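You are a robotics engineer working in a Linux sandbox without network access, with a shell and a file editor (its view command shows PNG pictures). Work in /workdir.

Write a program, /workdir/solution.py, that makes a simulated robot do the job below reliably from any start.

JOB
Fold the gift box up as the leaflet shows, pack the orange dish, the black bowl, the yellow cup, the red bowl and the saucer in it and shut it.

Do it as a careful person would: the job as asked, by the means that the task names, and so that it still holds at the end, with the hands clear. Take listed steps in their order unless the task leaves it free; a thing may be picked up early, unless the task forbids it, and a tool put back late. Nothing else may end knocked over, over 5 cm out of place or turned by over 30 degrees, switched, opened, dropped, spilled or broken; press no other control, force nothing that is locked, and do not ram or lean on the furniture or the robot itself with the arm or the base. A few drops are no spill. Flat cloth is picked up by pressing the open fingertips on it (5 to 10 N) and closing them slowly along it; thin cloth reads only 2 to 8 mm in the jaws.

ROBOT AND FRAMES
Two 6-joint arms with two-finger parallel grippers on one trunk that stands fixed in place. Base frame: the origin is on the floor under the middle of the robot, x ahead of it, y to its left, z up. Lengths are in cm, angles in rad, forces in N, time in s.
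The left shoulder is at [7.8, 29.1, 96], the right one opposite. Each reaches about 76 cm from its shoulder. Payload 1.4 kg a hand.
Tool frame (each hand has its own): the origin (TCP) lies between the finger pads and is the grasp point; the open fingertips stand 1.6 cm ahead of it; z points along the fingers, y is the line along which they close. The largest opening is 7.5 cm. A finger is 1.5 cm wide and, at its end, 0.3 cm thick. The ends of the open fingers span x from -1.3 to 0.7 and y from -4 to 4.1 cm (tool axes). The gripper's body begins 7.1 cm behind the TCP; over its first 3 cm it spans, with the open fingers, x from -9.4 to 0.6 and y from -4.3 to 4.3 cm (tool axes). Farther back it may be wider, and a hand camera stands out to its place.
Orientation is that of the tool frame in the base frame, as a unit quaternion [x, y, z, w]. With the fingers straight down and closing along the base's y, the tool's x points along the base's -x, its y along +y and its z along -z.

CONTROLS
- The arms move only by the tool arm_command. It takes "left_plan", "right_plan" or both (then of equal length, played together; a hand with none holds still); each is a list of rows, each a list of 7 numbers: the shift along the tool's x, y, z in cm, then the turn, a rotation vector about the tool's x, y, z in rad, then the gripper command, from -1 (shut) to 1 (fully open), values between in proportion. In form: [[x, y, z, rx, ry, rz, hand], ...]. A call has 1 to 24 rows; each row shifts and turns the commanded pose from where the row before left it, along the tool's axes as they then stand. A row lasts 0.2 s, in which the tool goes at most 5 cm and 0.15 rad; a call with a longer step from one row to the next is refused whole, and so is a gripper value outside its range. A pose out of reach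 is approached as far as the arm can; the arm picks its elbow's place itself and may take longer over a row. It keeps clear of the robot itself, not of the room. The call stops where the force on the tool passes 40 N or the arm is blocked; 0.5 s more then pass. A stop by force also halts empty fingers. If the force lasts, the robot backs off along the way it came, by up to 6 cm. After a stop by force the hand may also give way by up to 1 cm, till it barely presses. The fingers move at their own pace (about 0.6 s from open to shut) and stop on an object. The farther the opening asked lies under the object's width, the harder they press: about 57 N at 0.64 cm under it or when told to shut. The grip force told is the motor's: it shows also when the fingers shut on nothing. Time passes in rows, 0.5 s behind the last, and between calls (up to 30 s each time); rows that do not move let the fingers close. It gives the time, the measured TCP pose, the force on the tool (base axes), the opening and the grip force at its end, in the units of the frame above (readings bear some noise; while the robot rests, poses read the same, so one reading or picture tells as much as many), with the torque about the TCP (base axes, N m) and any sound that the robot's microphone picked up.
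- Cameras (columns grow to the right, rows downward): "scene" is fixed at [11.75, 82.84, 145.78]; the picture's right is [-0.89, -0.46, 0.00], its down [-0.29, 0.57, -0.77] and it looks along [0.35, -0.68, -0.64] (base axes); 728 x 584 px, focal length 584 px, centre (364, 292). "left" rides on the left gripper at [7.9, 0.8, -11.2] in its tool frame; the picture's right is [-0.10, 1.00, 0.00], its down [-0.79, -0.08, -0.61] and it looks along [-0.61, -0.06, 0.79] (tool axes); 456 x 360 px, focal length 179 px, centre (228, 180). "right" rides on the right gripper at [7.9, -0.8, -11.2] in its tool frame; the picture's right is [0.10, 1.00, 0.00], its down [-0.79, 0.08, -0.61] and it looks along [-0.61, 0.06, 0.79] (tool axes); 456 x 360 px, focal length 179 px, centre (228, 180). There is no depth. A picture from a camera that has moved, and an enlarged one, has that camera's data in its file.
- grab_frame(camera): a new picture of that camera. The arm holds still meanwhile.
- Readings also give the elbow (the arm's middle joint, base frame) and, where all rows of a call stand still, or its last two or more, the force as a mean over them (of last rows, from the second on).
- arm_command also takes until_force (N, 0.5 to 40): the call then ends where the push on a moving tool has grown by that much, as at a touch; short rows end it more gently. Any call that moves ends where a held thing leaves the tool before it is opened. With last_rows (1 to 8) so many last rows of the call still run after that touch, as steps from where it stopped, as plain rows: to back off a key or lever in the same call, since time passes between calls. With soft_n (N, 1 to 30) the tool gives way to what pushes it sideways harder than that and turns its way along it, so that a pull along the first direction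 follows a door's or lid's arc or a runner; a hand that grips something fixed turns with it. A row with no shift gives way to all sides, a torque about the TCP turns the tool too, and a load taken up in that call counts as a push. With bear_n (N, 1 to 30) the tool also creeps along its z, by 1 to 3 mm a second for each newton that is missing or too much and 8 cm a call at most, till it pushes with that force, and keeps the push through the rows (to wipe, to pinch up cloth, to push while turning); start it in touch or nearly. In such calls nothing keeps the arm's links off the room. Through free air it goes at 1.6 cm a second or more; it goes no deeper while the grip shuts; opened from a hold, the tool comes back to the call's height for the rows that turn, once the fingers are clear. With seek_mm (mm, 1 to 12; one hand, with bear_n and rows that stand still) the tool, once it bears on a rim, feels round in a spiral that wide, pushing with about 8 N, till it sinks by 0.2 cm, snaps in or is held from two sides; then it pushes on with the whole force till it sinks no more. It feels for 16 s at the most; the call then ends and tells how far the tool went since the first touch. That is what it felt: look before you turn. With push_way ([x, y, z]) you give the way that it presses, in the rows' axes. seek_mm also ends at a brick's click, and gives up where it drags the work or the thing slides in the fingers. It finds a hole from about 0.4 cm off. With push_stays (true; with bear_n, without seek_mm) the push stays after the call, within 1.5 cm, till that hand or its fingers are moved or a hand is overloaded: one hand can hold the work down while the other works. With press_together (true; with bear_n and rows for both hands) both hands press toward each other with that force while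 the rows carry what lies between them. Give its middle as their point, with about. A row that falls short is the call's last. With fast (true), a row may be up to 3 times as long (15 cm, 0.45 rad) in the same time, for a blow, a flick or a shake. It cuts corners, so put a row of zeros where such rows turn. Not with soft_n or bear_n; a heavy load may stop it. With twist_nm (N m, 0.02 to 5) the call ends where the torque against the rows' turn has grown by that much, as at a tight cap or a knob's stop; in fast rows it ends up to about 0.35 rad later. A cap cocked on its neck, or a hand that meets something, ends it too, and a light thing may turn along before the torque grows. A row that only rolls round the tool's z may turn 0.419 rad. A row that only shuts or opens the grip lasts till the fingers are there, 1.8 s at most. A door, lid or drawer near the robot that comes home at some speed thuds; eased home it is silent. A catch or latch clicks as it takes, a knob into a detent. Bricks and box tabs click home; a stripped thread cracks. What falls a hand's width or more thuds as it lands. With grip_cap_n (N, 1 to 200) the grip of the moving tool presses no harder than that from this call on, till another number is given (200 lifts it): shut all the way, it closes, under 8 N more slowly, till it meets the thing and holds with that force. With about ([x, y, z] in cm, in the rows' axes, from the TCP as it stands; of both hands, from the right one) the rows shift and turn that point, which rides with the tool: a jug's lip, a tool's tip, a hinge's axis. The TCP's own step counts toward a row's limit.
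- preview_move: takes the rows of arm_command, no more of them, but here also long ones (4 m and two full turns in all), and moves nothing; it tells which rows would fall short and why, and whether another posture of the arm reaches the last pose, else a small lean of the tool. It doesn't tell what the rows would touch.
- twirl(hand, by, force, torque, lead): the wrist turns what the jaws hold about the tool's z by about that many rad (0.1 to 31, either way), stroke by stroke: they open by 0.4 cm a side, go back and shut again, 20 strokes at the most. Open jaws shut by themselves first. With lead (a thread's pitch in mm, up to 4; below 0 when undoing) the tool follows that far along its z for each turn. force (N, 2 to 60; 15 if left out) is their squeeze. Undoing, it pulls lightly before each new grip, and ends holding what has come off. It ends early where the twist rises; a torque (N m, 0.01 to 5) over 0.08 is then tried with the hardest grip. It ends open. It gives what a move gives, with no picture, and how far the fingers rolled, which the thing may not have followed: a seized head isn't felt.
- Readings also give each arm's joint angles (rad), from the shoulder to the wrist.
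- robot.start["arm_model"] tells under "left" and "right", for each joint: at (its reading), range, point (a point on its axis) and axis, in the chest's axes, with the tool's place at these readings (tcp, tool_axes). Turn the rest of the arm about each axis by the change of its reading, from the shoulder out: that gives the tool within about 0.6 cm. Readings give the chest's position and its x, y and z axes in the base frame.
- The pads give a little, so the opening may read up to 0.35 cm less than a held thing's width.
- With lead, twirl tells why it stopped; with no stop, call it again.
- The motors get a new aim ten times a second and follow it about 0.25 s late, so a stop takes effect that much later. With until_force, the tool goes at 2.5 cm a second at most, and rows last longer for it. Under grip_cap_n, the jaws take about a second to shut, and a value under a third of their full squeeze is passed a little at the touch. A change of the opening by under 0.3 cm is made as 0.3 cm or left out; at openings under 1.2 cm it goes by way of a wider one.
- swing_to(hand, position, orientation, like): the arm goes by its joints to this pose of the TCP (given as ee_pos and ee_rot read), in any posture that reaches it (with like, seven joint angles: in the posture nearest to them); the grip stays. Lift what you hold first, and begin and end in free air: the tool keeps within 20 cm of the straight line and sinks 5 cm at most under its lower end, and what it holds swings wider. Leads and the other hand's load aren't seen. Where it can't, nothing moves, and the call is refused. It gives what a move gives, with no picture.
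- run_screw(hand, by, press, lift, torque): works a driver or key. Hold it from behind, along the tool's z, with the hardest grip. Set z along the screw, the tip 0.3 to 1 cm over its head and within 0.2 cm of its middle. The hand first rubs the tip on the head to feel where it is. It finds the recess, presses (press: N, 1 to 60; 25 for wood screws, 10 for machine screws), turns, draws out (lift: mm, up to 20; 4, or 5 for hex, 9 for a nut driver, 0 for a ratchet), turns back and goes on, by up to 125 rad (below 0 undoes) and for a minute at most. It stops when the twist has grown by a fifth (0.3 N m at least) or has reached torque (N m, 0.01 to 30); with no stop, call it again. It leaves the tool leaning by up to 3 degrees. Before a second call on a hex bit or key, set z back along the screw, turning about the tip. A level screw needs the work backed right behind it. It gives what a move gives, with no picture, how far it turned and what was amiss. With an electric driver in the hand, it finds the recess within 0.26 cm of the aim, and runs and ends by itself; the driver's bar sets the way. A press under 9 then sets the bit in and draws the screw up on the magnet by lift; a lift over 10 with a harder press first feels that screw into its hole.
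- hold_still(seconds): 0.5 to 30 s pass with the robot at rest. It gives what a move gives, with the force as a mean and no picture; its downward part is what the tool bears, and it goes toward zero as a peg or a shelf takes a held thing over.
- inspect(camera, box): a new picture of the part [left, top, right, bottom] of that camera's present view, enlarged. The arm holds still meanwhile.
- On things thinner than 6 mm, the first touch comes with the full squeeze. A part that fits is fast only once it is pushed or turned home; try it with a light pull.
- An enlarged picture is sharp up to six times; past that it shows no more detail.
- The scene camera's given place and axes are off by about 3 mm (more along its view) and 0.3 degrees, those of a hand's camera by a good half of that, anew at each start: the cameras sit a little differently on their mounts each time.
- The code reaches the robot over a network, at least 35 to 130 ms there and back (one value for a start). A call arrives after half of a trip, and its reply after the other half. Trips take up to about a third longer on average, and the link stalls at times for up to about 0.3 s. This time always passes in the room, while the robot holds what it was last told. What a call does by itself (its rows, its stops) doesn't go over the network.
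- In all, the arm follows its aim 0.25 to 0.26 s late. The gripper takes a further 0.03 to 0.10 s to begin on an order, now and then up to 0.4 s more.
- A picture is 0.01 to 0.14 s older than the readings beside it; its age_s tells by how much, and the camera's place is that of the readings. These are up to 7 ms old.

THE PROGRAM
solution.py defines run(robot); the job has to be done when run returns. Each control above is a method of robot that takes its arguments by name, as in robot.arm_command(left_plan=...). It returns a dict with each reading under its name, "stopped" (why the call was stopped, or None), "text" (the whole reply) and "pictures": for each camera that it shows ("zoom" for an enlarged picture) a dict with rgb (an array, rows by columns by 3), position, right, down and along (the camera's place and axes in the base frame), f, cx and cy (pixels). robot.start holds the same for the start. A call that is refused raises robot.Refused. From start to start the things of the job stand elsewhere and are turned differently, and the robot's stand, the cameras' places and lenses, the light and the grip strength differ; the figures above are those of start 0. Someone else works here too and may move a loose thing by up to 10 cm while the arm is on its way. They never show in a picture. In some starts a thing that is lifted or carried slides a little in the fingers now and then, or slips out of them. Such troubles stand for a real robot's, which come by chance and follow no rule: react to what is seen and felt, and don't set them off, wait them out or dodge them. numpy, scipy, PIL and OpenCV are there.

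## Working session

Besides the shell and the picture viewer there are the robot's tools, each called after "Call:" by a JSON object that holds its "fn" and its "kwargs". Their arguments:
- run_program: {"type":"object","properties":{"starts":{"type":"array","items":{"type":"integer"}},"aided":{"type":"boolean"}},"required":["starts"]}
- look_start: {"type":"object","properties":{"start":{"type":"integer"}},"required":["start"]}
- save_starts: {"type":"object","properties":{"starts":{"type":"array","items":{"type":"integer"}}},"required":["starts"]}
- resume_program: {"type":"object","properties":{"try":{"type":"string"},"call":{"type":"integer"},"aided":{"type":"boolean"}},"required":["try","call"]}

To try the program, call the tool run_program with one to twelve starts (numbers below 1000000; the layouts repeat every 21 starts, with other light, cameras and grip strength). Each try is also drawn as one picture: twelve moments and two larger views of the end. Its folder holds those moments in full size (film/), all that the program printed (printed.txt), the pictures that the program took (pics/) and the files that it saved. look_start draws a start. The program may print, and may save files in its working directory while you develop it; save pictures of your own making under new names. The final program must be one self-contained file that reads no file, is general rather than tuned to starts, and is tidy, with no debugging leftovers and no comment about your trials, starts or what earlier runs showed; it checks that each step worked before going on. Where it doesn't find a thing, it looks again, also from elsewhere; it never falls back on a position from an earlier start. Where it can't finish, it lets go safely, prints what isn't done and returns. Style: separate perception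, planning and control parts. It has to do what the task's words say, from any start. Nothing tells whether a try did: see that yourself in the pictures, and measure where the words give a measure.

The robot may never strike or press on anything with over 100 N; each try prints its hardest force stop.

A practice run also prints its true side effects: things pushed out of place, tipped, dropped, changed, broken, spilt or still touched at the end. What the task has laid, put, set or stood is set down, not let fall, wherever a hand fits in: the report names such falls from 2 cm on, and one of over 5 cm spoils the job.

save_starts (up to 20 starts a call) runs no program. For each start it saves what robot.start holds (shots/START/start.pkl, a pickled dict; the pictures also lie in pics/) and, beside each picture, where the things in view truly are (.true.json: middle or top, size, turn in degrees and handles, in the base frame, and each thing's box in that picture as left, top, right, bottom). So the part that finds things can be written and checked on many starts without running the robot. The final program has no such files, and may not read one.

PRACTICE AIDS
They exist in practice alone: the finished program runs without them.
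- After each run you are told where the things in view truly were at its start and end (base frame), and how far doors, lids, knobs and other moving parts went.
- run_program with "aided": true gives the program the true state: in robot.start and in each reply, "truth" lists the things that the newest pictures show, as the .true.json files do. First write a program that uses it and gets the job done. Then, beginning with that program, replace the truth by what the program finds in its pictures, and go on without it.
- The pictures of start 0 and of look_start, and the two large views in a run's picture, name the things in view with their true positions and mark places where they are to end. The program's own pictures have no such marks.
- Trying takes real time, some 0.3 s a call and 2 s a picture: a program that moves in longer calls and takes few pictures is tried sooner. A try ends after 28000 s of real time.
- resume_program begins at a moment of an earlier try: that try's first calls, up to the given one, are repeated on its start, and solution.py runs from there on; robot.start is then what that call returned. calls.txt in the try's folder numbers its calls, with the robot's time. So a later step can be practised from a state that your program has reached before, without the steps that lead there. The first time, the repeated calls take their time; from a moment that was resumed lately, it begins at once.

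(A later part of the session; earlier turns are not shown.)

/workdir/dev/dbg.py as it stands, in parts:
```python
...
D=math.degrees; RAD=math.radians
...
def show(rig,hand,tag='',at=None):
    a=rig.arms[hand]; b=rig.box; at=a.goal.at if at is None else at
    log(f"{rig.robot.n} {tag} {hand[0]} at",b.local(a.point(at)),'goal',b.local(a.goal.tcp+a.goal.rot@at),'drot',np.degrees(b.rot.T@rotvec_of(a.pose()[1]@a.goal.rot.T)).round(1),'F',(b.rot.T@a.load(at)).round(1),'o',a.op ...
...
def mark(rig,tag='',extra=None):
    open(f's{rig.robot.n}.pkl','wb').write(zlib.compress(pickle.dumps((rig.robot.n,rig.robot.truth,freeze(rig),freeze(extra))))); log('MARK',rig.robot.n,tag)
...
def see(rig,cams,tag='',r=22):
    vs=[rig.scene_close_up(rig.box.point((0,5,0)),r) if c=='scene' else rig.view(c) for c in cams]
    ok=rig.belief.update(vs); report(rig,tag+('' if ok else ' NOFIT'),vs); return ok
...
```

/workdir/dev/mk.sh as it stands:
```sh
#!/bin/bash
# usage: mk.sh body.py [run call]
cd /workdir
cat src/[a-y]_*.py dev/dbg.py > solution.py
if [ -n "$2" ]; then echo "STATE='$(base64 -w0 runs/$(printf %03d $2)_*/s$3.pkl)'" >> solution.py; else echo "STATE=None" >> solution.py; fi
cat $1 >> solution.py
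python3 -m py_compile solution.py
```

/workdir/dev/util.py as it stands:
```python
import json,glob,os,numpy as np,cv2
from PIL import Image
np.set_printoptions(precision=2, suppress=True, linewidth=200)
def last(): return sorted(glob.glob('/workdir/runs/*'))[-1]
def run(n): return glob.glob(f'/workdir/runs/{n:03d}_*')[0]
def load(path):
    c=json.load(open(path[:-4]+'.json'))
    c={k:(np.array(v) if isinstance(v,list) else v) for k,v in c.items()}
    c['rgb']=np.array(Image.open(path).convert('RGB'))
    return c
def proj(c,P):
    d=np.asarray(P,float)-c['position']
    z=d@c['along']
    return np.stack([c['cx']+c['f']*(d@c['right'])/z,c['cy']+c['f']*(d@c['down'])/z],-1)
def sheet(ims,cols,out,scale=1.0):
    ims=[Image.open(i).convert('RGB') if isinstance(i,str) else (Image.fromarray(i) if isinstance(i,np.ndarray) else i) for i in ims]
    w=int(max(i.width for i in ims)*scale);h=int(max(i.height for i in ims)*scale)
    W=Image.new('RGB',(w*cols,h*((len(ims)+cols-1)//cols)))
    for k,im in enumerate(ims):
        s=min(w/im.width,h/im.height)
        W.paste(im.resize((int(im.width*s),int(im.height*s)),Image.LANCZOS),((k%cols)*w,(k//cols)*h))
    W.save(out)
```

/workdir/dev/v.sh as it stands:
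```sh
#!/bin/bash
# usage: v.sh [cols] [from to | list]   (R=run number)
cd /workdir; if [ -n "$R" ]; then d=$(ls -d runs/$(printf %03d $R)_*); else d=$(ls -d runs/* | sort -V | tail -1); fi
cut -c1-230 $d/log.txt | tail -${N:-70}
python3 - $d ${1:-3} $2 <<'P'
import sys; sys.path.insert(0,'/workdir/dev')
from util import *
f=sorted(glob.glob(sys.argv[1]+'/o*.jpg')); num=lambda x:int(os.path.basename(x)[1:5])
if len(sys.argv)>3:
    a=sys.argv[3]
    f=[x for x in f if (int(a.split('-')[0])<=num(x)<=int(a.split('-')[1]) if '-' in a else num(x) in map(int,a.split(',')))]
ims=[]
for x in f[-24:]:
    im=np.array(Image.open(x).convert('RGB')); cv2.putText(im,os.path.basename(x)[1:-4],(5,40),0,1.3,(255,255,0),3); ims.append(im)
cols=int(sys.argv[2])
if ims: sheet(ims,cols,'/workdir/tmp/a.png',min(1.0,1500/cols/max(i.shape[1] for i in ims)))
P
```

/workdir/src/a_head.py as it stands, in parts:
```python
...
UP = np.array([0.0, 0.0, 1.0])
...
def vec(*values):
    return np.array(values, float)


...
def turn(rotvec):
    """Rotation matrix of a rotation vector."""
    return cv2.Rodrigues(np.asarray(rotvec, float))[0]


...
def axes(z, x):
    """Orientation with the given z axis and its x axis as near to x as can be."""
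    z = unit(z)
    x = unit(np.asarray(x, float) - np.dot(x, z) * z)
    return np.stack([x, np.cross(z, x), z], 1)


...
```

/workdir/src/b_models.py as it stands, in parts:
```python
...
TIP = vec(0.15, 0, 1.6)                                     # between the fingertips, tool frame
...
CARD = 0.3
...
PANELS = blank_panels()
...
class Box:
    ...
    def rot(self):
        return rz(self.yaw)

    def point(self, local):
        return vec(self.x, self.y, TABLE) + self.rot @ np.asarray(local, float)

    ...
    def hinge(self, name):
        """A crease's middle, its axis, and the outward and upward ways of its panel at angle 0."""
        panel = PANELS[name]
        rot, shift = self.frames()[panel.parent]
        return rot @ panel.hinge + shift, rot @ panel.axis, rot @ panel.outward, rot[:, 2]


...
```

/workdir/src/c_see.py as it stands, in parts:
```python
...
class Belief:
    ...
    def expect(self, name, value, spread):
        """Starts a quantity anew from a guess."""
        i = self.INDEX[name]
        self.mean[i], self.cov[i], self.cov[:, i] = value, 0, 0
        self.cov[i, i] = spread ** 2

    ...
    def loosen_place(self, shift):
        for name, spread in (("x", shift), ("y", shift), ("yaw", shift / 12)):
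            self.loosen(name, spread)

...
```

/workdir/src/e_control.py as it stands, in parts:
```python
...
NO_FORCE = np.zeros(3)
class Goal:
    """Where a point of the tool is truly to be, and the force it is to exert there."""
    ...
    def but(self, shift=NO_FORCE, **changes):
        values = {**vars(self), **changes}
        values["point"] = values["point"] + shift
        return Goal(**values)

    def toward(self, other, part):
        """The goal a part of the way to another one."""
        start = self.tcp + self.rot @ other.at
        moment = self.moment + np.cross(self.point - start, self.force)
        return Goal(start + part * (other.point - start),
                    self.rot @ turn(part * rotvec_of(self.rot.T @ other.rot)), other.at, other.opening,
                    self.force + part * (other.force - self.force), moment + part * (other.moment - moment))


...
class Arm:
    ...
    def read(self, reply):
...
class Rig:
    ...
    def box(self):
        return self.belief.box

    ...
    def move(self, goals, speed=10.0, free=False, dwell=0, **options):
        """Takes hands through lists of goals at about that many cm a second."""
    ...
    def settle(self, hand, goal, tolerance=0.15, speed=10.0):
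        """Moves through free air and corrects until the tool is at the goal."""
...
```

Call:
{"fn": "run_program", "kwargs": {"starts": [16], "aided": true}}

```text
start 16: the program ran to its end; ended at 12 s after 13 calls; force stops 0; side effects: none; picture: runs/022_start16/film.png
truly, at the start (base frame, cm): gift box middle [41.8, -14.6, 74.1], turned -4.0 degrees; orange dish middle [28.5, -40.2, 74.9], turned -94.0 degrees; gift box inside top [41.8, -14.5, 74.3], turned -4.0 degrees; black bowl middle [37.1, -46.5, 75.0], turned -145.0 degrees; yellow cup middle [53.4, -38.6, 75.1], turned 91.0 degrees; red bowl middle [23.5, 6.7, 75.0], turned -155.0 degrees; saucer middle [53.0, 27.8, 74.8], turned 16.0 degrees; gift box left back ear middle [31.8, -2.8, 74.1], turned to 0.0 degrees (shut 90.0, open 0.0); gift box left lid wing middle [33.5, 8.2, 74.1], turned to 0.0 degrees (shut 90.0, open 0.0); gift box back wall middle [42.5, -3.4, 74.1], turned to -0.0 degrees (shut 90.0, open 0.0); gift box left side middle [31.1, -14.0, 74.1], turned to -0.0 degrees (shut 90.0, open 0.0); gift box left front ear middle [30.5, -25.2, 74.1], turned to -0.0 degrees (shut 90.0, open 0.0); gift box lid middle [43.2, 7.2, 74.1], turned to 0.0 degrees (shut 90.0, open 0.0); gift box wall top middle [41.0, -28.7, 74.1], turned to -0.0 degrees (shut 90.0, open 0.0); gift box front wall middle [41.1, -25.9, 74.1], turned to -0.0 degrees (shut 90.0, open 0.0); gift box inner wall middle [40.8, -31.6, 74.1], turned to -0.0 degrees (shut 90.0, open 0.0)
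truly, at the end (base frame, cm): gift box middle [41.8, -14.6, 74.1], turned -4.0 degrees; orange dish middle [28.5, -40.2, 74.9], turned -94.0 degrees; gift box inside top [41.8, -14.5, 74.3], turned -4.0 degrees; black bowl middle [37.1, -46.5, 75.0], turned -145.0 degrees; yellow cup middle [53.4, -38.6, 75.1], turned 91.0 degrees; red bowl middle [23.5, 6.7, 75.0], turned -155.0 degrees; saucer middle [53.0, 27.8, 74.8], turned 16.0 degrees; gift box right side middle [52.5, -15.3, 74.1], turned to -0.0 degrees (shut 90.0, open 0.0); gift box right front ear middle [51.8, -26.5, 74.1], turned to -0.0 degrees (shut 90.0, open 0.0); gift box front wall middle [41.1, -25.9, 74.1], turned to -0.0 degrees (shut 90.0, open 0.0); gift box wall top middle [41.0, -28.7, 74.1], turned to -0.0 degrees (shut 90.0, open 0.0); gift box inner wall middle [40.8, -31.6, 74.1], turned to -0.0 degrees (shut 90.0, open 0.0); gift box right back ear middle [53.2, -4.1, 74.1], turned to 0.0 degrees (shut 90.0, open 0.0); gift box back wall middle [42.5, -3.4, 74.1], turned to -0.0 degrees (shut 90.0, open 0.0); gift box left front ear middle [30.5, -25.2, 74.1], turned to -0.0 degrees (shut 90.0, open 0.0); gift box left side middle [31.1, -14.0, 74.1], turned to -0.0 degrees (shut 90.0, open 0.0)
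truly, parts that move: gift box left back ear turns from 90 (shut) to 0 (open) degrees: 0 at the start, 0 to 0 on the way, 0 at the end; gift box left lid wing turns from 90 (shut) to 0 (open) degrees: 0 at the start, 0 to 0 on the way, 0 at the end; gift box back wall turns from 90 (shut) to 0 (open) degrees: -0 at the start, -0 to -0 on the way, -0 at the end; gift box left side turns from 90 (shut) to 0 (open) degrees: -0 at the start, -0 to -0 on the way, -0 at the end; gift box left front ear turns from 90 (shut) to 0 (open) degrees: -0 at the start, -0 to -0 on the way, -0 at the end; gift box lid turns from 90 (shut) to 0 (open) degrees: 0 at the start, 0 to 0 on the way, 0 at the end; gift box wall top turns from 90 (shut) to 0 (open) degrees: -0 at the start, -0 to -0 on the way, -0 at the end; gift box front wall turns from 90 (shut) to 0 (open) degrees: -0 at the start, -0 to -0 on the way, -0 at the end
```

```bash
cd /workdir && dev/v.sh 2
```

```text
2 t3  sh0.97 box 41.9,-14.6,-4/41.8,-14.6,-4 
3 t3  sh0.98 box 41.8,-14.8,-4/41.8,-14.6,-4 
3  r at [ 0.19 -5.66 13.72] goal [-0.05 -5.82 14.  ] drot [ 0.4 -3.3  2.4] F [0. 0. 0.] o 7.5 0.0
8 t8  sh0.96 box 41.9,-14.8,-4/41.8,-14.6,-4 
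8  r at [13.73 -5.59  2.11] goal [13.77 -5.87  2.  ] drot [ 0.5 -0.8 -0. ] F [0. 0. 0.] o 7.5 0.1
13 t12  sh0.96 box 41.9,-14.8,-4/41.8,-14.6,-4 
13  r at [13.79 -6.06  1.35] goal [13.87 -6.01  1.  ] drot [ 0.1 -0.5 -0. ] F [0. 0. 0.] o 7.5 0.0
MARK 13 
```

View /workdir/tmp/a.png

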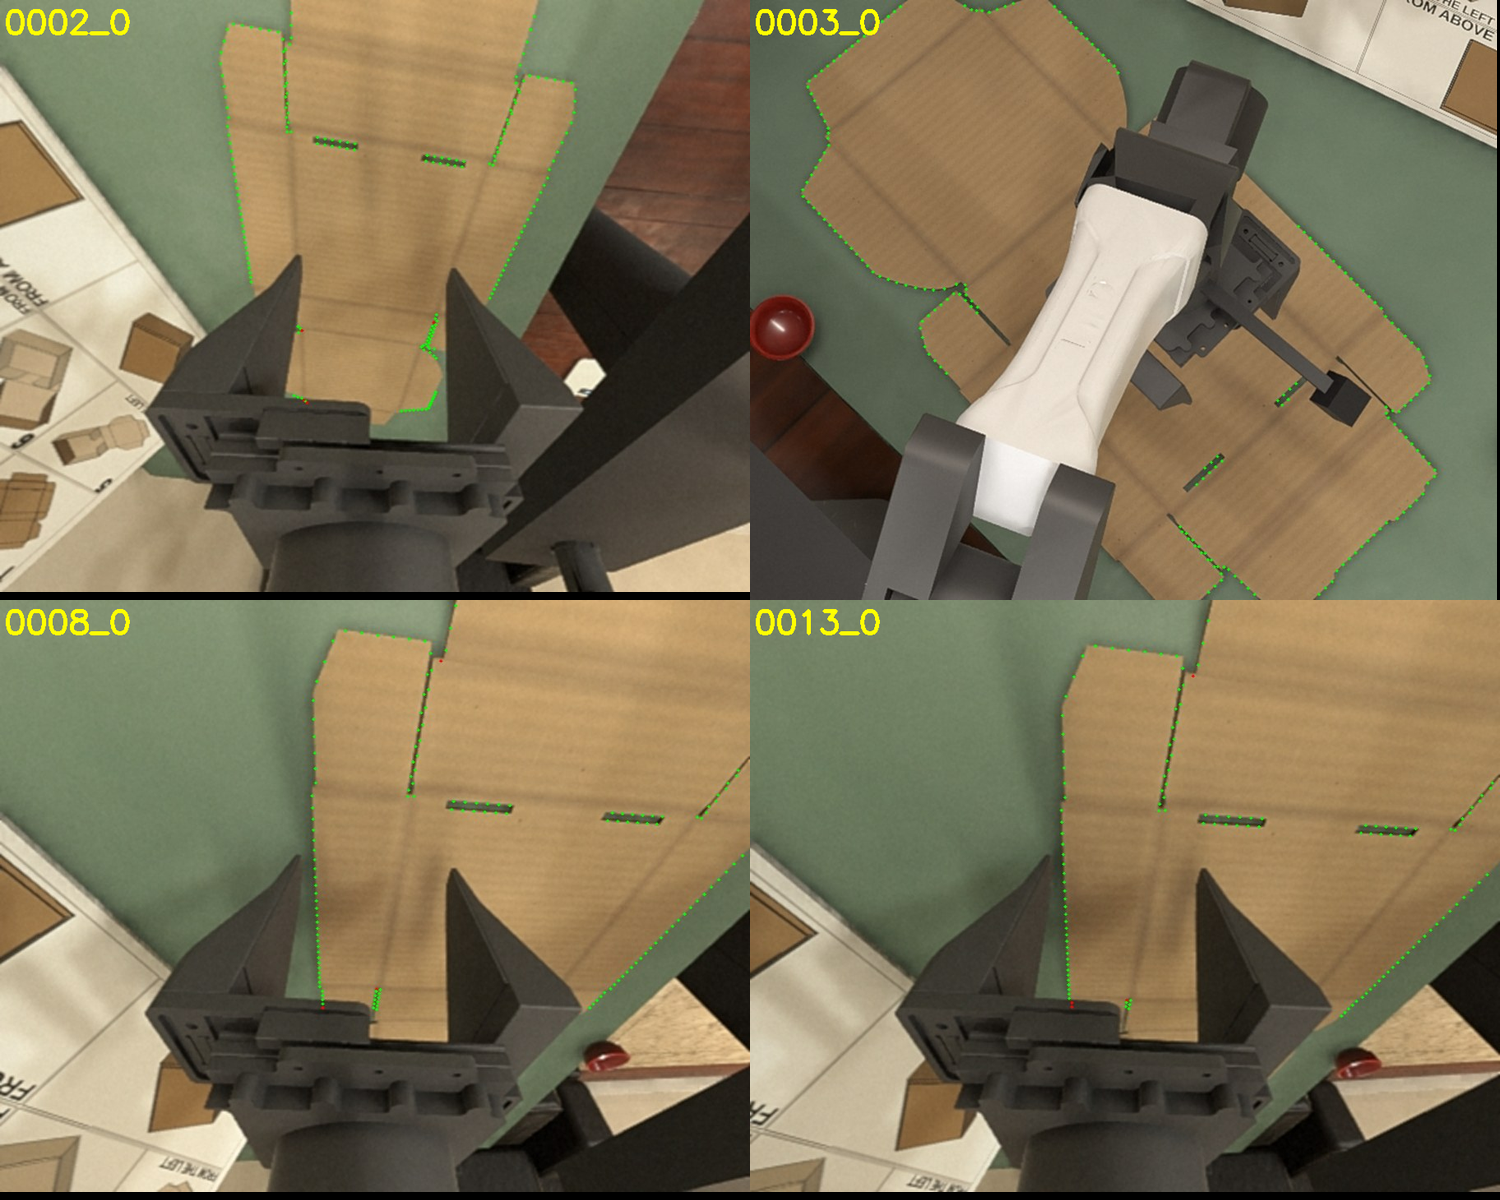

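```bash
cd /workdir && cat > tmp/e4.py <<'E'
def finger(rot,way,opening,depth=0.0):
    return vec(0.15,np.sign(rot[:,1]@way)*opening/2,1.6-depth)
def main(rig,extra):
    b=rig.box; h='right'; A=rig.arms[h]
    down=axes(-UP,b.rot@vec(0,-1,0)); ax=b.rot[:,1]
    out=b.rot@vec(1,0,0); o=7.4
    fo=finger(down,out,o); fi=finger(down,-out,o); rot=turn(ax*RAD(3))@down
    def look(tag,a=None):
        if a is not None: rig.belief.expect('far side',RAD(a),.15)
        rig.belief.loosen_place(.1); see(rig,[h],tag); show(rig,h,'out',finger(down,out,A.opening)); show(rig,h,'in ',finger(down,-out,A.opening))
    g=Goal(b.point((13.27+.6,-6,0)),rot,fo,o)
    rig.move({h:[g,g.but(force=-6*UP)]},3); look('land')
    p=A.point(fo); rot=turn(ax*RAD(2))@down
    g=Goal(p,rot,fo,o); pi=g.tcp+rot@fi
    g=Goal(pi,rot,fi,o,-26*UP,np.cross(p-pi,-8*UP))
    rig.move({h:[g]},3); look('press')
    g=g.but(opening=5.0)
    rig.move({h:[g]},3,dwell=5,grip_cap_n=15); look('pinch')
    for a in (6,14,24,36):
        pi=A.point(finger(down,-out,A.opening)); fi=finger(down,-out,A.opening)
        g=Goal(pi,turn(-ax*RAD(a))@down,fi,5.0,-22*UP,-ax*25)
        rig.move({h:[g]},2); look(f'roll {a}',a*1.35)
    mark(rig)
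    g=g.but(opening=7.5,force=-10*UP,moment=NO_FORCE)
    rig.move({h:[g]},2,dwell=3); look('open',25)
E
dev/mk.sh tmp/e4.py 22 13
```

```text
(no output)
```

Call:
{"fn": "resume_program", "kwargs": {"try": "022_start16", "call": 13, "aided": true}}

```text
start 16: the program ran to its end; ended at 25 s after 16 calls; force stops 0; side effects: market is still touched; picture: runs/023_start16/film.png
truly, at the start (base frame, cm): gift box middle [41.8, -14.6, 74.1], turned -4.0 degrees; orange dish middle [28.5, -40.2, 74.9], turned -94.0 degrees; gift box inside top [41.8, -14.5, 74.3], turned -4.0 degrees; black bowl middle [37.1, -46.5, 75.0], turned -145.0 degrees; yellow cup middle [53.4, -38.6, 75.1], turned 91.0 degrees; red bowl middle [23.5, 6.7, 75.0], turned -155.0 degrees; saucer middle [53.0, 27.8, 74.8], turned 16.0 degrees; gift box left back ear middle [31.8, -2.8, 74.1], turned to 0.0 degrees (shut 90.0, open 0.0); gift box left lid wing middle [33.5, 8.2, 74.1], turned to 0.0 degrees (shut 90.0, open 0.0); gift box back wall middle [42.5, -3.4, 74.1], turned to -0.0 degrees (shut 90.0, open 0.0); gift box left side middle [31.1, -14.0, 74.1], turned to -0.0 degrees (shut 90.0, open 0.0); gift box left front ear middle [30.5, -25.2, 74.1], turned to -0.0 degrees (shut 90.0, open 0.0); gift box lid middle [43.2, 7.2, 74.1], turned to 0.0 degrees (shut 90.0, open 0.0); gift box wall top middle [41.0, -28.7, 74.1], turned to -0.0 degrees (shut 90.0, open 0.0); gift box front wall middle [41.1, -25.9, 74.1], turned to -0.0 degrees (shut 90.0, open 0.0); gift box inner wall middle [40.8, -31.6, 74.1], turned to -0.0 degrees (shut 90.0, open 0.0)
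truly, at the end (base frame, cm): gift box middle [42.0, -14.7, 74.1], turned -3.0 degrees; orange dish middle [28.5, -40.2, 74.9], turned -94.0 degrees; gift box inside top [42.0, -14.5, 74.3], turned -3.0 degrees; black bowl middle [37.1, -46.5, 75.0], turned -145.0 degrees; yellow cup middle [53.4, -38.6, 75.1], turned 91.0 degrees; red bowl middle [23.5, 6.7, 75.0], turned -155.0 degrees; saucer middle [53.0, 27.8, 74.8], turned 16.0 degrees; gift box right side middle [52.6, -15.3, 74.6], turned to 11.2 degrees (shut 90.0, open 0.0); gift box right front ear middle [52.0, -26.5, 74.6], turned to 0.0 degrees (shut 90.0, open 0.0); gift box front wall middle [41.3, -25.9, 74.2], turned to 0.4 degrees (shut 90.0, open 0.0); gift box wall top middle [41.2, -28.7, 74.2], turned to -0.0 degrees (shut 90.0, open 0.0); gift box inner wall middle [41.0, -31.6, 74.2], turned to -0.0 degrees (shut 90.0, open 0.0); gift box right back ear middle [53.3, -4.1, 74.6], turned to 0.0 degrees (shut 90.0, open 0.0); gift box back wall middle [42.6, -3.4, 74.2], turned to 0.0 degrees (shut 90.0, open 0.0); gift box left side middle [31.3, -14.0, 74.2], turned to 0.0 degrees (shut 90.0, open 0.0); gift box left front ear middle [30.7, -25.3, 74.2], turned to 0.1 degrees (shut 90.0, open 0.0)
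truly, parts that move: gift box left back ear turns from 90 (shut) to 0 (open) degrees: 0 at the start, 0 to 0 on the way, 0 at the end; gift box left lid wing turns from 90 (shut) to 0 (open) degrees: 0 at the start, 0 to 0 on the way, 0 at the end; gift box back wall turns from 90 (shut) to 0 (open) degrees: -0 at the start, -0 to -0 on the way, 0 at the end; gift box left side turns from 90 (shut) to 0 (open) degrees: -0 at the start, -0 to -0 on the way, 0 at the end; gift box left front ear turns from 90 (shut) to 0 (open) degrees: -0 at the start, -0 to 0.1 on the way, 0.1 at the end; gift box lid turns from 90 (shut) to 0 (open) degrees: 0 at the start, 0 to 0 on the way, 0 at the end; gift box wall top turns from 90 (shut) to 0 (open) degrees: -0 at the start, -0 to -0 on the way, -0 at the end; gift box front wall turns from 90 (shut) to 0 (open) degrees: -0 at the start, -0 to 0.4 on the way, 0.4 at the end
```

```bash
cd /workdir && dev/v.sh 3
```

```text
15 t13 land sh0.96 box 41.9,-14.8,-4/41.8,-14.6,-4 
15 out r at [13.96 -6.1  -0.15] goal [13.88 -6.05 -0.  ] drot [-0.1 -0.  -0.2] F [-0.  -0.2 -7. ] o 7.47 0.1
15 in  r at [ 6.5  -6.07  0.24] goal [ 6.42 -6.04  0.39] drot [-0.1 -0.  -0.2] F [-2.  -0.3 -7.6] o 7.47 0.1
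17 t14 press sh0.97 box 41.9,-14.8,-4/41.8,-14.6,-4 
17 out r at [13.98 -6.13 -0.12] goal [13.91 -6.03 -0.15] drot [-0.2  0.1 -0.7] F [  4.9  -0.6 -27.4] o 7.44 0.0
17 in  r at [ 6.54 -6.05  0.15] goal [ 6.48 -6.04  0.11] drot [-0.2  0.1 -0.7] F [ -2.7  -0.8 -30.3] o 7.44 0.0
19 t16 pinch sh0.96 box 42.0,-14.9,-4/42.0,-14.7,-3 
19 out r at [13.34 -6.11 -0.12] goal [13.46 -5.99 -0.14] drot [-0.1  0.2 -0.5] F [  4.3  -0.3 -25. ] o 6.78 14.7
19 in  r at [ 6.57 -6.04  0.15] goal [ 6.68 -5.99  0.1 ] drot [-0.1  0.2 -0.5] F [ -1.9  -0.4 -27.2] o 6.78 14.7
21 t18 roll 6 sh0.96 box 42.1,-14.8,-4/42.0,-14.7,-3 fs 9±4/11
21 out r at [13.26 -6.08  0.79] goal [13.26 -6.1   0.85] drot [ 0.3  0.4 -0.5] F [  6.   -0.7 -21. ] o 6.72 11.2
21 in  r at [ 6.57 -6.01  0.13] goal [ 6.57 -6.09  0.15] drot [ 0.3  0.4 -0.5] F [  0.9  -0.4 -24.3] o 6.72 11.2
23 t20 roll 14 sh0.97 box 42.1,-14.8,-4/42.0,-14.7,-3 fs 18±5/22
23 out r at [13.02 -6.11  1.73] goal [13.03 -6.03  1.74] drot [ 0.5  0.6 -0.4] F [  5.3  -0.5 -19.6] o 6.63 13.6
23 in  r at [ 6.57 -6.05  0.2 ] goal [ 6.6  -6.02  0.14] drot [ 0.5  0.6 -0.4] F [  1.2  -0.3 -24.3] o 6.63 13.6
25 t22 roll 24 sh0.96 box 42.1,-14.8,-4/42.0,-14.7,-3 fs 12±2/11
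25 out r at [11.57 -6.06  2.25] goal [11.86 -6.09  2.56] drot [ 0.   0.8 -0.3] F [  4.1  -0.5 -18.6] o 4.98 0.0
25 in  r at [ 7.   -6.02  0.29] goal [ 7.31 -6.08  0.54] drot [ 0.   0.8 -0.3] F [  1.8  -0.4 -22.3] o 4.98 0.0
27 t23 roll 36 sh0.87 box 42.1,-14.8,-4/42.0,-14.7,-3 fs 73/11
27 out r at [10.96 -6.11  3.29] goal [10.95 -6.02  3.21] drot [ 0.1  1.  -0.3] F [  1.6   0.1 -16.7] o 4.95 0.0
27 in  r at [ 6.9  -6.06  0.45] goal [ 6.95 -6.    0.3 ] drot [ 0.1  1.  -0.3] F [  1.5   0.  -22.2] o 4.95 0.0
MARK 27 
29 t25 open sh0.96 box 42.2,-14.8,-4/42.0,-14.7,-3 fs 12/11
29 out r at [12.88 -6.05  5.01] goal [11.9  -6.    3.94] drot [-0.1 -2.  -0.5] F [-0.2  0.4 -8.3] o 7.44 0.1
29 in  r at [ 7.02 -6.    0.43] goal [ 5.89 -5.99 -0.44] drot [-0.1 -2.  -0.5] F [ -0.3   0.3 -11.8] o 7.44 0.1
```

View /workdir/tmp/a.png

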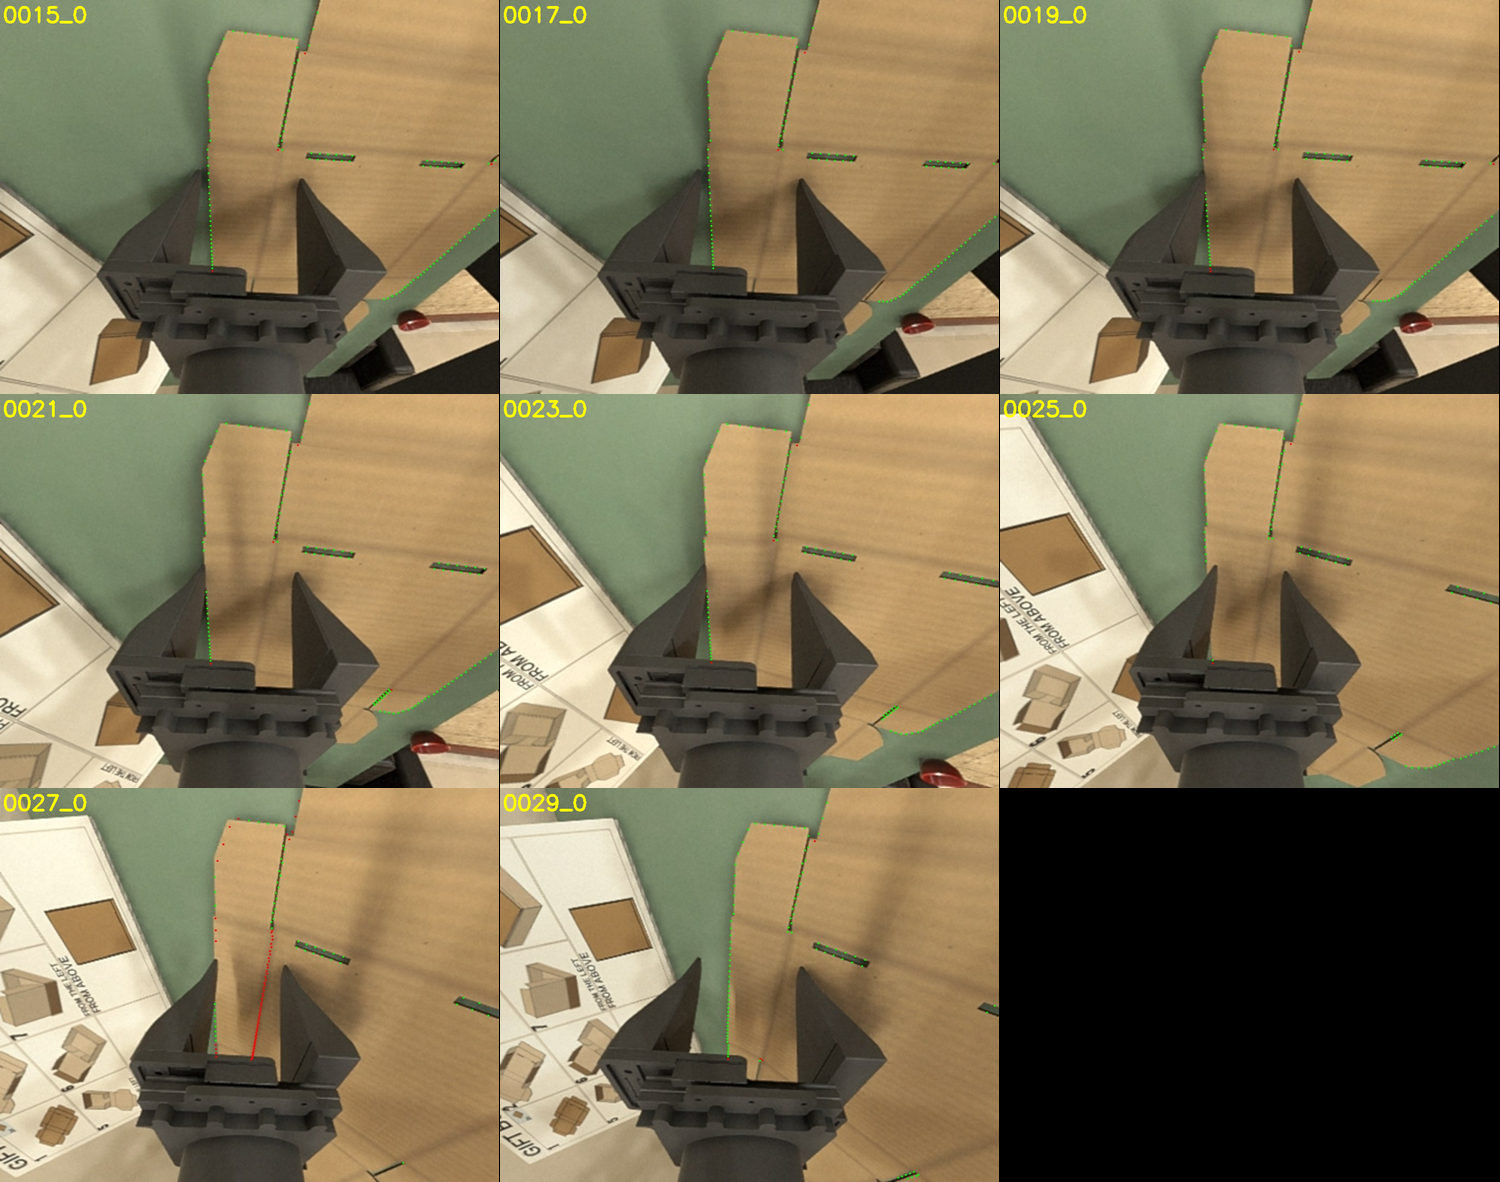

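```bash
cd /workdir && python3 - <<'E'
s=open('src/e_control.py').read()
s=s.replace('''other.at, other.opening,
                    self.force''','''other.at,
                    other.opening, self.force''')
open('src/e_control.py','w').write(s)
E
cat > tmp/pinch.py <<'E'
class Pinch:
    def __init__(s,box,name,along,side,beta=0.0):
        s.name=name; s.L=PANELS[name].length
        at,s.axis,s.out,s.up=box.hinge(name); s.origin=at+along*s.axis
        s.rot0=turn(s.out*beta)@axes(-s.up,side*s.axis); s.sign=np.sign(s.rot0[:,1]@s.out)
    def rot(s,roll): return turn(s.axis*roll)@s.rot0
    def tip(s,width,outer=False): return TIP+vec(0,(1 if outer else -1)*s.sign*width/2,0)
    def foot(s,d): return s.origin-d*s.out+CARD/2*s.up
    def edge(s,d,th): return vec(s.L*math.cos(th)+.15*math.sin(th)+d, s.L*math.sin(th)-.15*math.cos(th)-.15)
    def width(s,d,roll,th):
        if th>math.pi/2+roll: return (.15+d*math.sin(th)+.15*math.cos(th))/math.sin(th-roll)
        return s.edge(d,th)@vec(math.cos(roll),math.sin(roll))
    def bite(s,d,roll,th): return s.edge(d,th)@vec(-math.sin(roll),math.cos(roll))
    def stuck(s,d,roll,bite):
        th=np.radians(np.arange(0,130,.5)); return th[np.argmin([abs(s.bite(d,roll,t)-bite) for t in th])]
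def stage(rig,h,name,along,side,d,roll0,roll1,target,cap,press=26,beta=0,looks=False):
    A=rig.arms[h]; P=Pinch(rig.box,name,along,side,beta); th0=rig.box.angles[name]; o=7.45
    g=Goal(P.foot(d),P.rot(roll0),P.tip(o),o)
    rig.settle(h,g.but(1.0*UP),.25,8); show(rig,h,'hover')
    rig.move({h:[g,g.but(force=-press*UP)]},4); show(rig,h,'press')
    foot=A.point(P.tip(A.opening)); d=(P.origin-foot)@P.out
    w=P.width(d,roll0,th0); bite=P.bite(d,roll0,th0)
    g=Goal(foot,P.rot(roll0),P.tip(w),w-1,-press*UP)
    rig.move({h:[g]},4,dwell=4,grip_cap_n=cap); show(rig,h,f'pinch d{d:.1f} w{w:.2f} bite{bite:.2f}')
    path=[]
    for r in np.linspace(roll0,roll1,6)[1:]:
        th=P.stuck(d,r,bite); w=P.width(d,r,th); path.append(Goal(foot,P.rot(r),P.tip(w),w-1,-(press-3)*UP,P.axis*20))
    if target and target>th:
        for t in np.linspace(th,target,6)[1:]:
            w=P.width(d,roll1,t); path.append(Goal(foot,P.rot(roll1),P.tip(w),w-1,-(press-3)*UP))
        path[-1].opening=path[-2].opening=path[-3].opening=w-.15; th=target
    rig.move({h:path},4,dwell=3); show(rig,h,f'rolled th{D(th):.0f} w{w:.2f}')
    rig.belief.expect(name,th,.1); rig.belief.loosen_place(.1); see(rig,[h],'held')
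    th1=max(th0,.72*(th-.237))
    w=min(7.45,P.width(d,roll1,th1)+1)
    rig.move({h:[Goal(foot,P.rot(roll1),P.tip(w),w,-12*UP),Goal(foot,P.rot(min(roll1,.15)),P.tip(o),o,-5*UP),Goal(foot+UP,P.rot(min(roll1,.15)),P.tip(o),o)]},6)
    rig.belief.expect(name,th1,.1); rig.belief.loosen_place(.2); see(rig,[h],'free'); mark(rig)
E
cat tmp/pinch.py - > tmp/e4.py <<'E'
def main(rig,extra):
    h='right'; A=rig.arms[h]; rig.belief.expect('far side',RAD(11.2),.02)
    p=A.point(A.goal.at); rig.move({h:[A.goal.but(point=p+2*UP,force=NO_FORCE,moment=NO_FORCE,opening=7.45)]},6)
    stage(rig,h,'far side',5,1,1.6,0,RAD(32),None,18)
    stage(rig,h,'far side',5,1,2.3,0,RAD(25),RAD(112),20)
    stage(rig,h,'far side',5,1,4.6,RAD(8),RAD(36),RAD(135),22)
E
dev/mk.sh tmp/e4.py 23 27
```

```text
(no output)
```

Call:
{"fn": "resume_program", "kwargs": {"try": "023_start16", "call": 27, "aided": true}}

```text
start 16: the program ran to its end; ended at 73 s after 29 calls; force stops 0; side effects: none; picture: runs/024_start16/film.png
truly, at the start (base frame, cm): gift box middle [41.8, -14.6, 74.1], turned -4.0 degrees; orange dish middle [28.5, -40.2, 74.9], turned -94.0 degrees; gift box inside top [41.8, -14.5, 74.3], turned -4.0 degrees; black bowl middle [37.1, -46.5, 75.0], turned -145.0 degrees; yellow cup middle [53.4, -38.6, 75.1], turned 91.0 degrees; red bowl middle [23.5, 6.7, 75.0], turned -155.0 degrees; saucer middle [53.0, 27.8, 74.8], turned 16.0 degrees; gift box left back ear middle [31.8, -2.8, 74.1], turned to 0.0 degrees (shut 90.0, open 0.0); gift box left lid wing middle [33.5, 8.2, 74.1], turned to 0.0 degrees (shut 90.0, open 0.0); gift box back wall middle [42.5, -3.4, 74.1], turned to -0.0 degrees (shut 90.0, open 0.0); gift box left side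 middle [31.1, -14.0, 74.1], turned to -0.0 degrees (shut 90.0, open 0.0); gift box left front ear middle [30.5, -25.2, 74.1], turned to -0.0 degrees (shut 90.0, open 0.0); gift box lid middle [43.2, 7.2, 74.1], turned to 0.0 degrees (shut 90.0, open 0.0); gift box wall top middle [41.0, -28.7, 74.1], turned to -0.0 degrees (shut 90.0, open 0.0); gift box front wall middle [41.1, -25.9, 74.1], turned to -0.0 degrees (shut 90.0, open 0.0); gift box inner wall middle [40.8, -31.6, 74.1], turned to -0.0 degrees (shut 90.0, open 0.0)
truly, at the end (base frame, cm): gift box middle [37.2, -13.2, 74.1], turned -8.0 degrees; orange dish middle [28.5, -40.2, 74.9], turned -94.0 degrees; black bowl middle [37.1, -46.5, 75.0], turned -145.0 degrees; yellow cup middle [53.4, -38.6, 75.1], turned 91.0 degrees; red bowl middle [23.5, 6.7, 75.0], turned -155.0 degrees; saucer middle [53.0, 27.8, 74.8], turned 16.0 degrees; gift box right side middle [47.6, -14.6, 75.3], turned to 27.1 degrees (shut 90.0, open 0.0); gift box right front ear middle [46.0, -25.7, 75.3], turned to -0.0 degrees (shut 90.0, open 0.0); gift box front wall middle [35.7, -24.3, 74.2], turned to 0.2 degrees (shut 90.0, open 0.0); gift box wall top middle [35.3, -27.2, 74.2], turned to -0.0 degrees (shut 90.0, open 0.0); gift box inner wall middle [34.9, -30.0, 74.2], turned to -0.0 degrees (shut 90.0, open 0.0); gift box right back ear middle [49.0, -3.5, 75.3], turned to -0.0 degrees (shut 90.0, open 0.0); gift box back wall middle [38.7, -2.0, 74.2], turned to 0.0 degrees (shut 90.0, open 0.0); gift box left front ear middle [25.1, -22.9, 74.2], turned to 0.2 degrees (shut 90.0, open 0.0); gift box left side middle [26.6, -11.7, 74.2], turned to 1.1 degrees (shut 90.0, open 0.0); gift box lid flap middle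 [41.5, 18.7, 74.2], turned to 0.0 degrees (shut 90.0, open 0.0)
truly, parts that move: gift box left back ear turns from 90 (shut) to 0 (open) degrees: 0 at the start, 0 to 0 on the way, 0 at the end; gift box left lid wing turns from 90 (shut) to 0 (open) degrees: 0 at the start, 0 to 0 on the way, 0 at the end; gift box back wall turns from 90 (shut) to 0 (open) degrees: -0 at the start, -0 to 0.1 on the way, 0 at the end; gift box left side turns from 90 (shut) to 0 (open) degrees: -0 at the start, -0 to 1.1 on the way, 1.1 at the end; gift box left front ear turns from 90 (shut) to 0 (open) degrees: -0 at the start, -0 to 0.2 on the way, 0.2 at the end; gift box lid turns from 90 (shut) to 0 (open) degrees: 0 at the start, 0 to 0 on the way, 0 at the end; gift box wall top turns from 90 (shut) to 0 (open) degrees: -0 at the start, -0 to -0 on the way, -0 at the end; gift box front wall turns from 90 (shut) to 0 (open) degrees: -0 at the start, -0 to 0.4 on the way, 0.2 at the end
```

```bash
cd /workdir && dev/v.sh 3
```

```text
32 hover r at [ 6.42 -4.89  1.56] goal [ 6.55 -5.    1.3 ] drot [ 0.2  0.3 -0.1] F [0. 0. 0.] o 7.44 0.1
33 press r at [ 6.47 -5.04  0.14] goal [ 6.55 -5.    0.3 ] drot [0.1 0.3 0. ] F [  0.1   0.1 -24.6] o 7.47 1.2
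34 pinch d1.7 w6.74 bite0.70 r at [ 6.3  -5.01  0.12] goal [ 6.46 -5.04  0.14] drot [-0.2  0.1  0. ] F [  0.3  -0.1 -24.9] o 6.42 14.7
35 rolled th54 w6.17 r at [ 6.76 -5.08  0.03] goal [ 6.46 -5.04  0.14] drot [ 0.4 -0.9  0.1] F [ -1.4   0.6 -19.1] o 5.19 6.0
36 t36 held sh0.89 box 41.9,-14.9,-4/41.6,-14.7,-4 fs 52±3/47
38 t39 free sh0.97 box 41.8,-14.9,-5/41.5,-14.7,-4 fs 28±2/21
MARK 38 
40 hover r at [ 5.95 -4.78  1.27] goal [ 5.85 -5.    1.3 ] drot [ 0.3 -0.  -0.3] F [0. 0. 0.] o 7.47 0.0
41 press r at [ 6.07 -4.85  0.22] goal [ 5.85 -5.    0.3 ] drot [ 0.3 -0.4  0.2] F [  0.  -0. -25.] o 7.5 0.8
42 pinch d2.1 w6.72 bite2.09 r at [ 6.12 -4.82  0.21] goal [ 6.04 -4.85  0.22] drot [-0.1 -0.6  0.3] F [  0.4   0.4 -23.2] o 6.78 15.6
43 STOP stopped in row 13 (right hand): the arm was blocked (hand on something outside); the commanded pose is now the measured one
43 rolled th112 w2.27 r at [ 9.91 -4.69  1.86] goal [ 9.91 -4.69  1.86] drot [0. 0. 0.] F [-0.7  0.1  0.6] o 4.05 3.7
44 t48 held sh0.77 box 41.6,-14.7,-5/41.1,-14.7,-4 fs 111/56
46 t50 free sh0.72 box 41.0,-14.8,-6/40.5,-14.4,-5 fs 67/27
MARK 46 
50 hover r at [ 3.31 -4.99  1.23] goal [ 3.55 -5.    1.3 ] drot [-0.3  0.6 -0. ] F [ 0.  0. -0.] o 7.44 0.0
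51 press r at [ 3.37 -4.91  0.05] goal [ 3.55 -5.    0.3 ] drot [ 0.4 -0.2  0.1] F [  0.    0.5 -20.8] o 7.44 0.2
52 pinch d4.8 w7.47 bite3.50 r at [ 3.61 -4.77  0.07] goal [ 3.37 -4.91  0.05] drot [-0.4 -1.5 -0.3] F [  0.2   0.1 -24. ] o 6.78 15.1
53 STOP stopped in row 14 (right hand): the arm was blocked (hand on something outside); the commanded pose is now the measured one
53 rolled th135 w3.46 r at [ 6.07 -4.17  2.53] goal [ 6.07 -4.17  2.53] drot [0. 0. 0.] F [ 1.5  0.1 -4.4] o 3.9 0.0
54 t70 held NOFIT sh0.13 box 41.0,-14.8,-6/37.2,-13.2,-8 fs 135±6/27
56 t73 free NOFIT sh0.20 box 41.0,-14.8,-6/37.2,-13.2,-8 fs 87±6/27
MARK 56 
```

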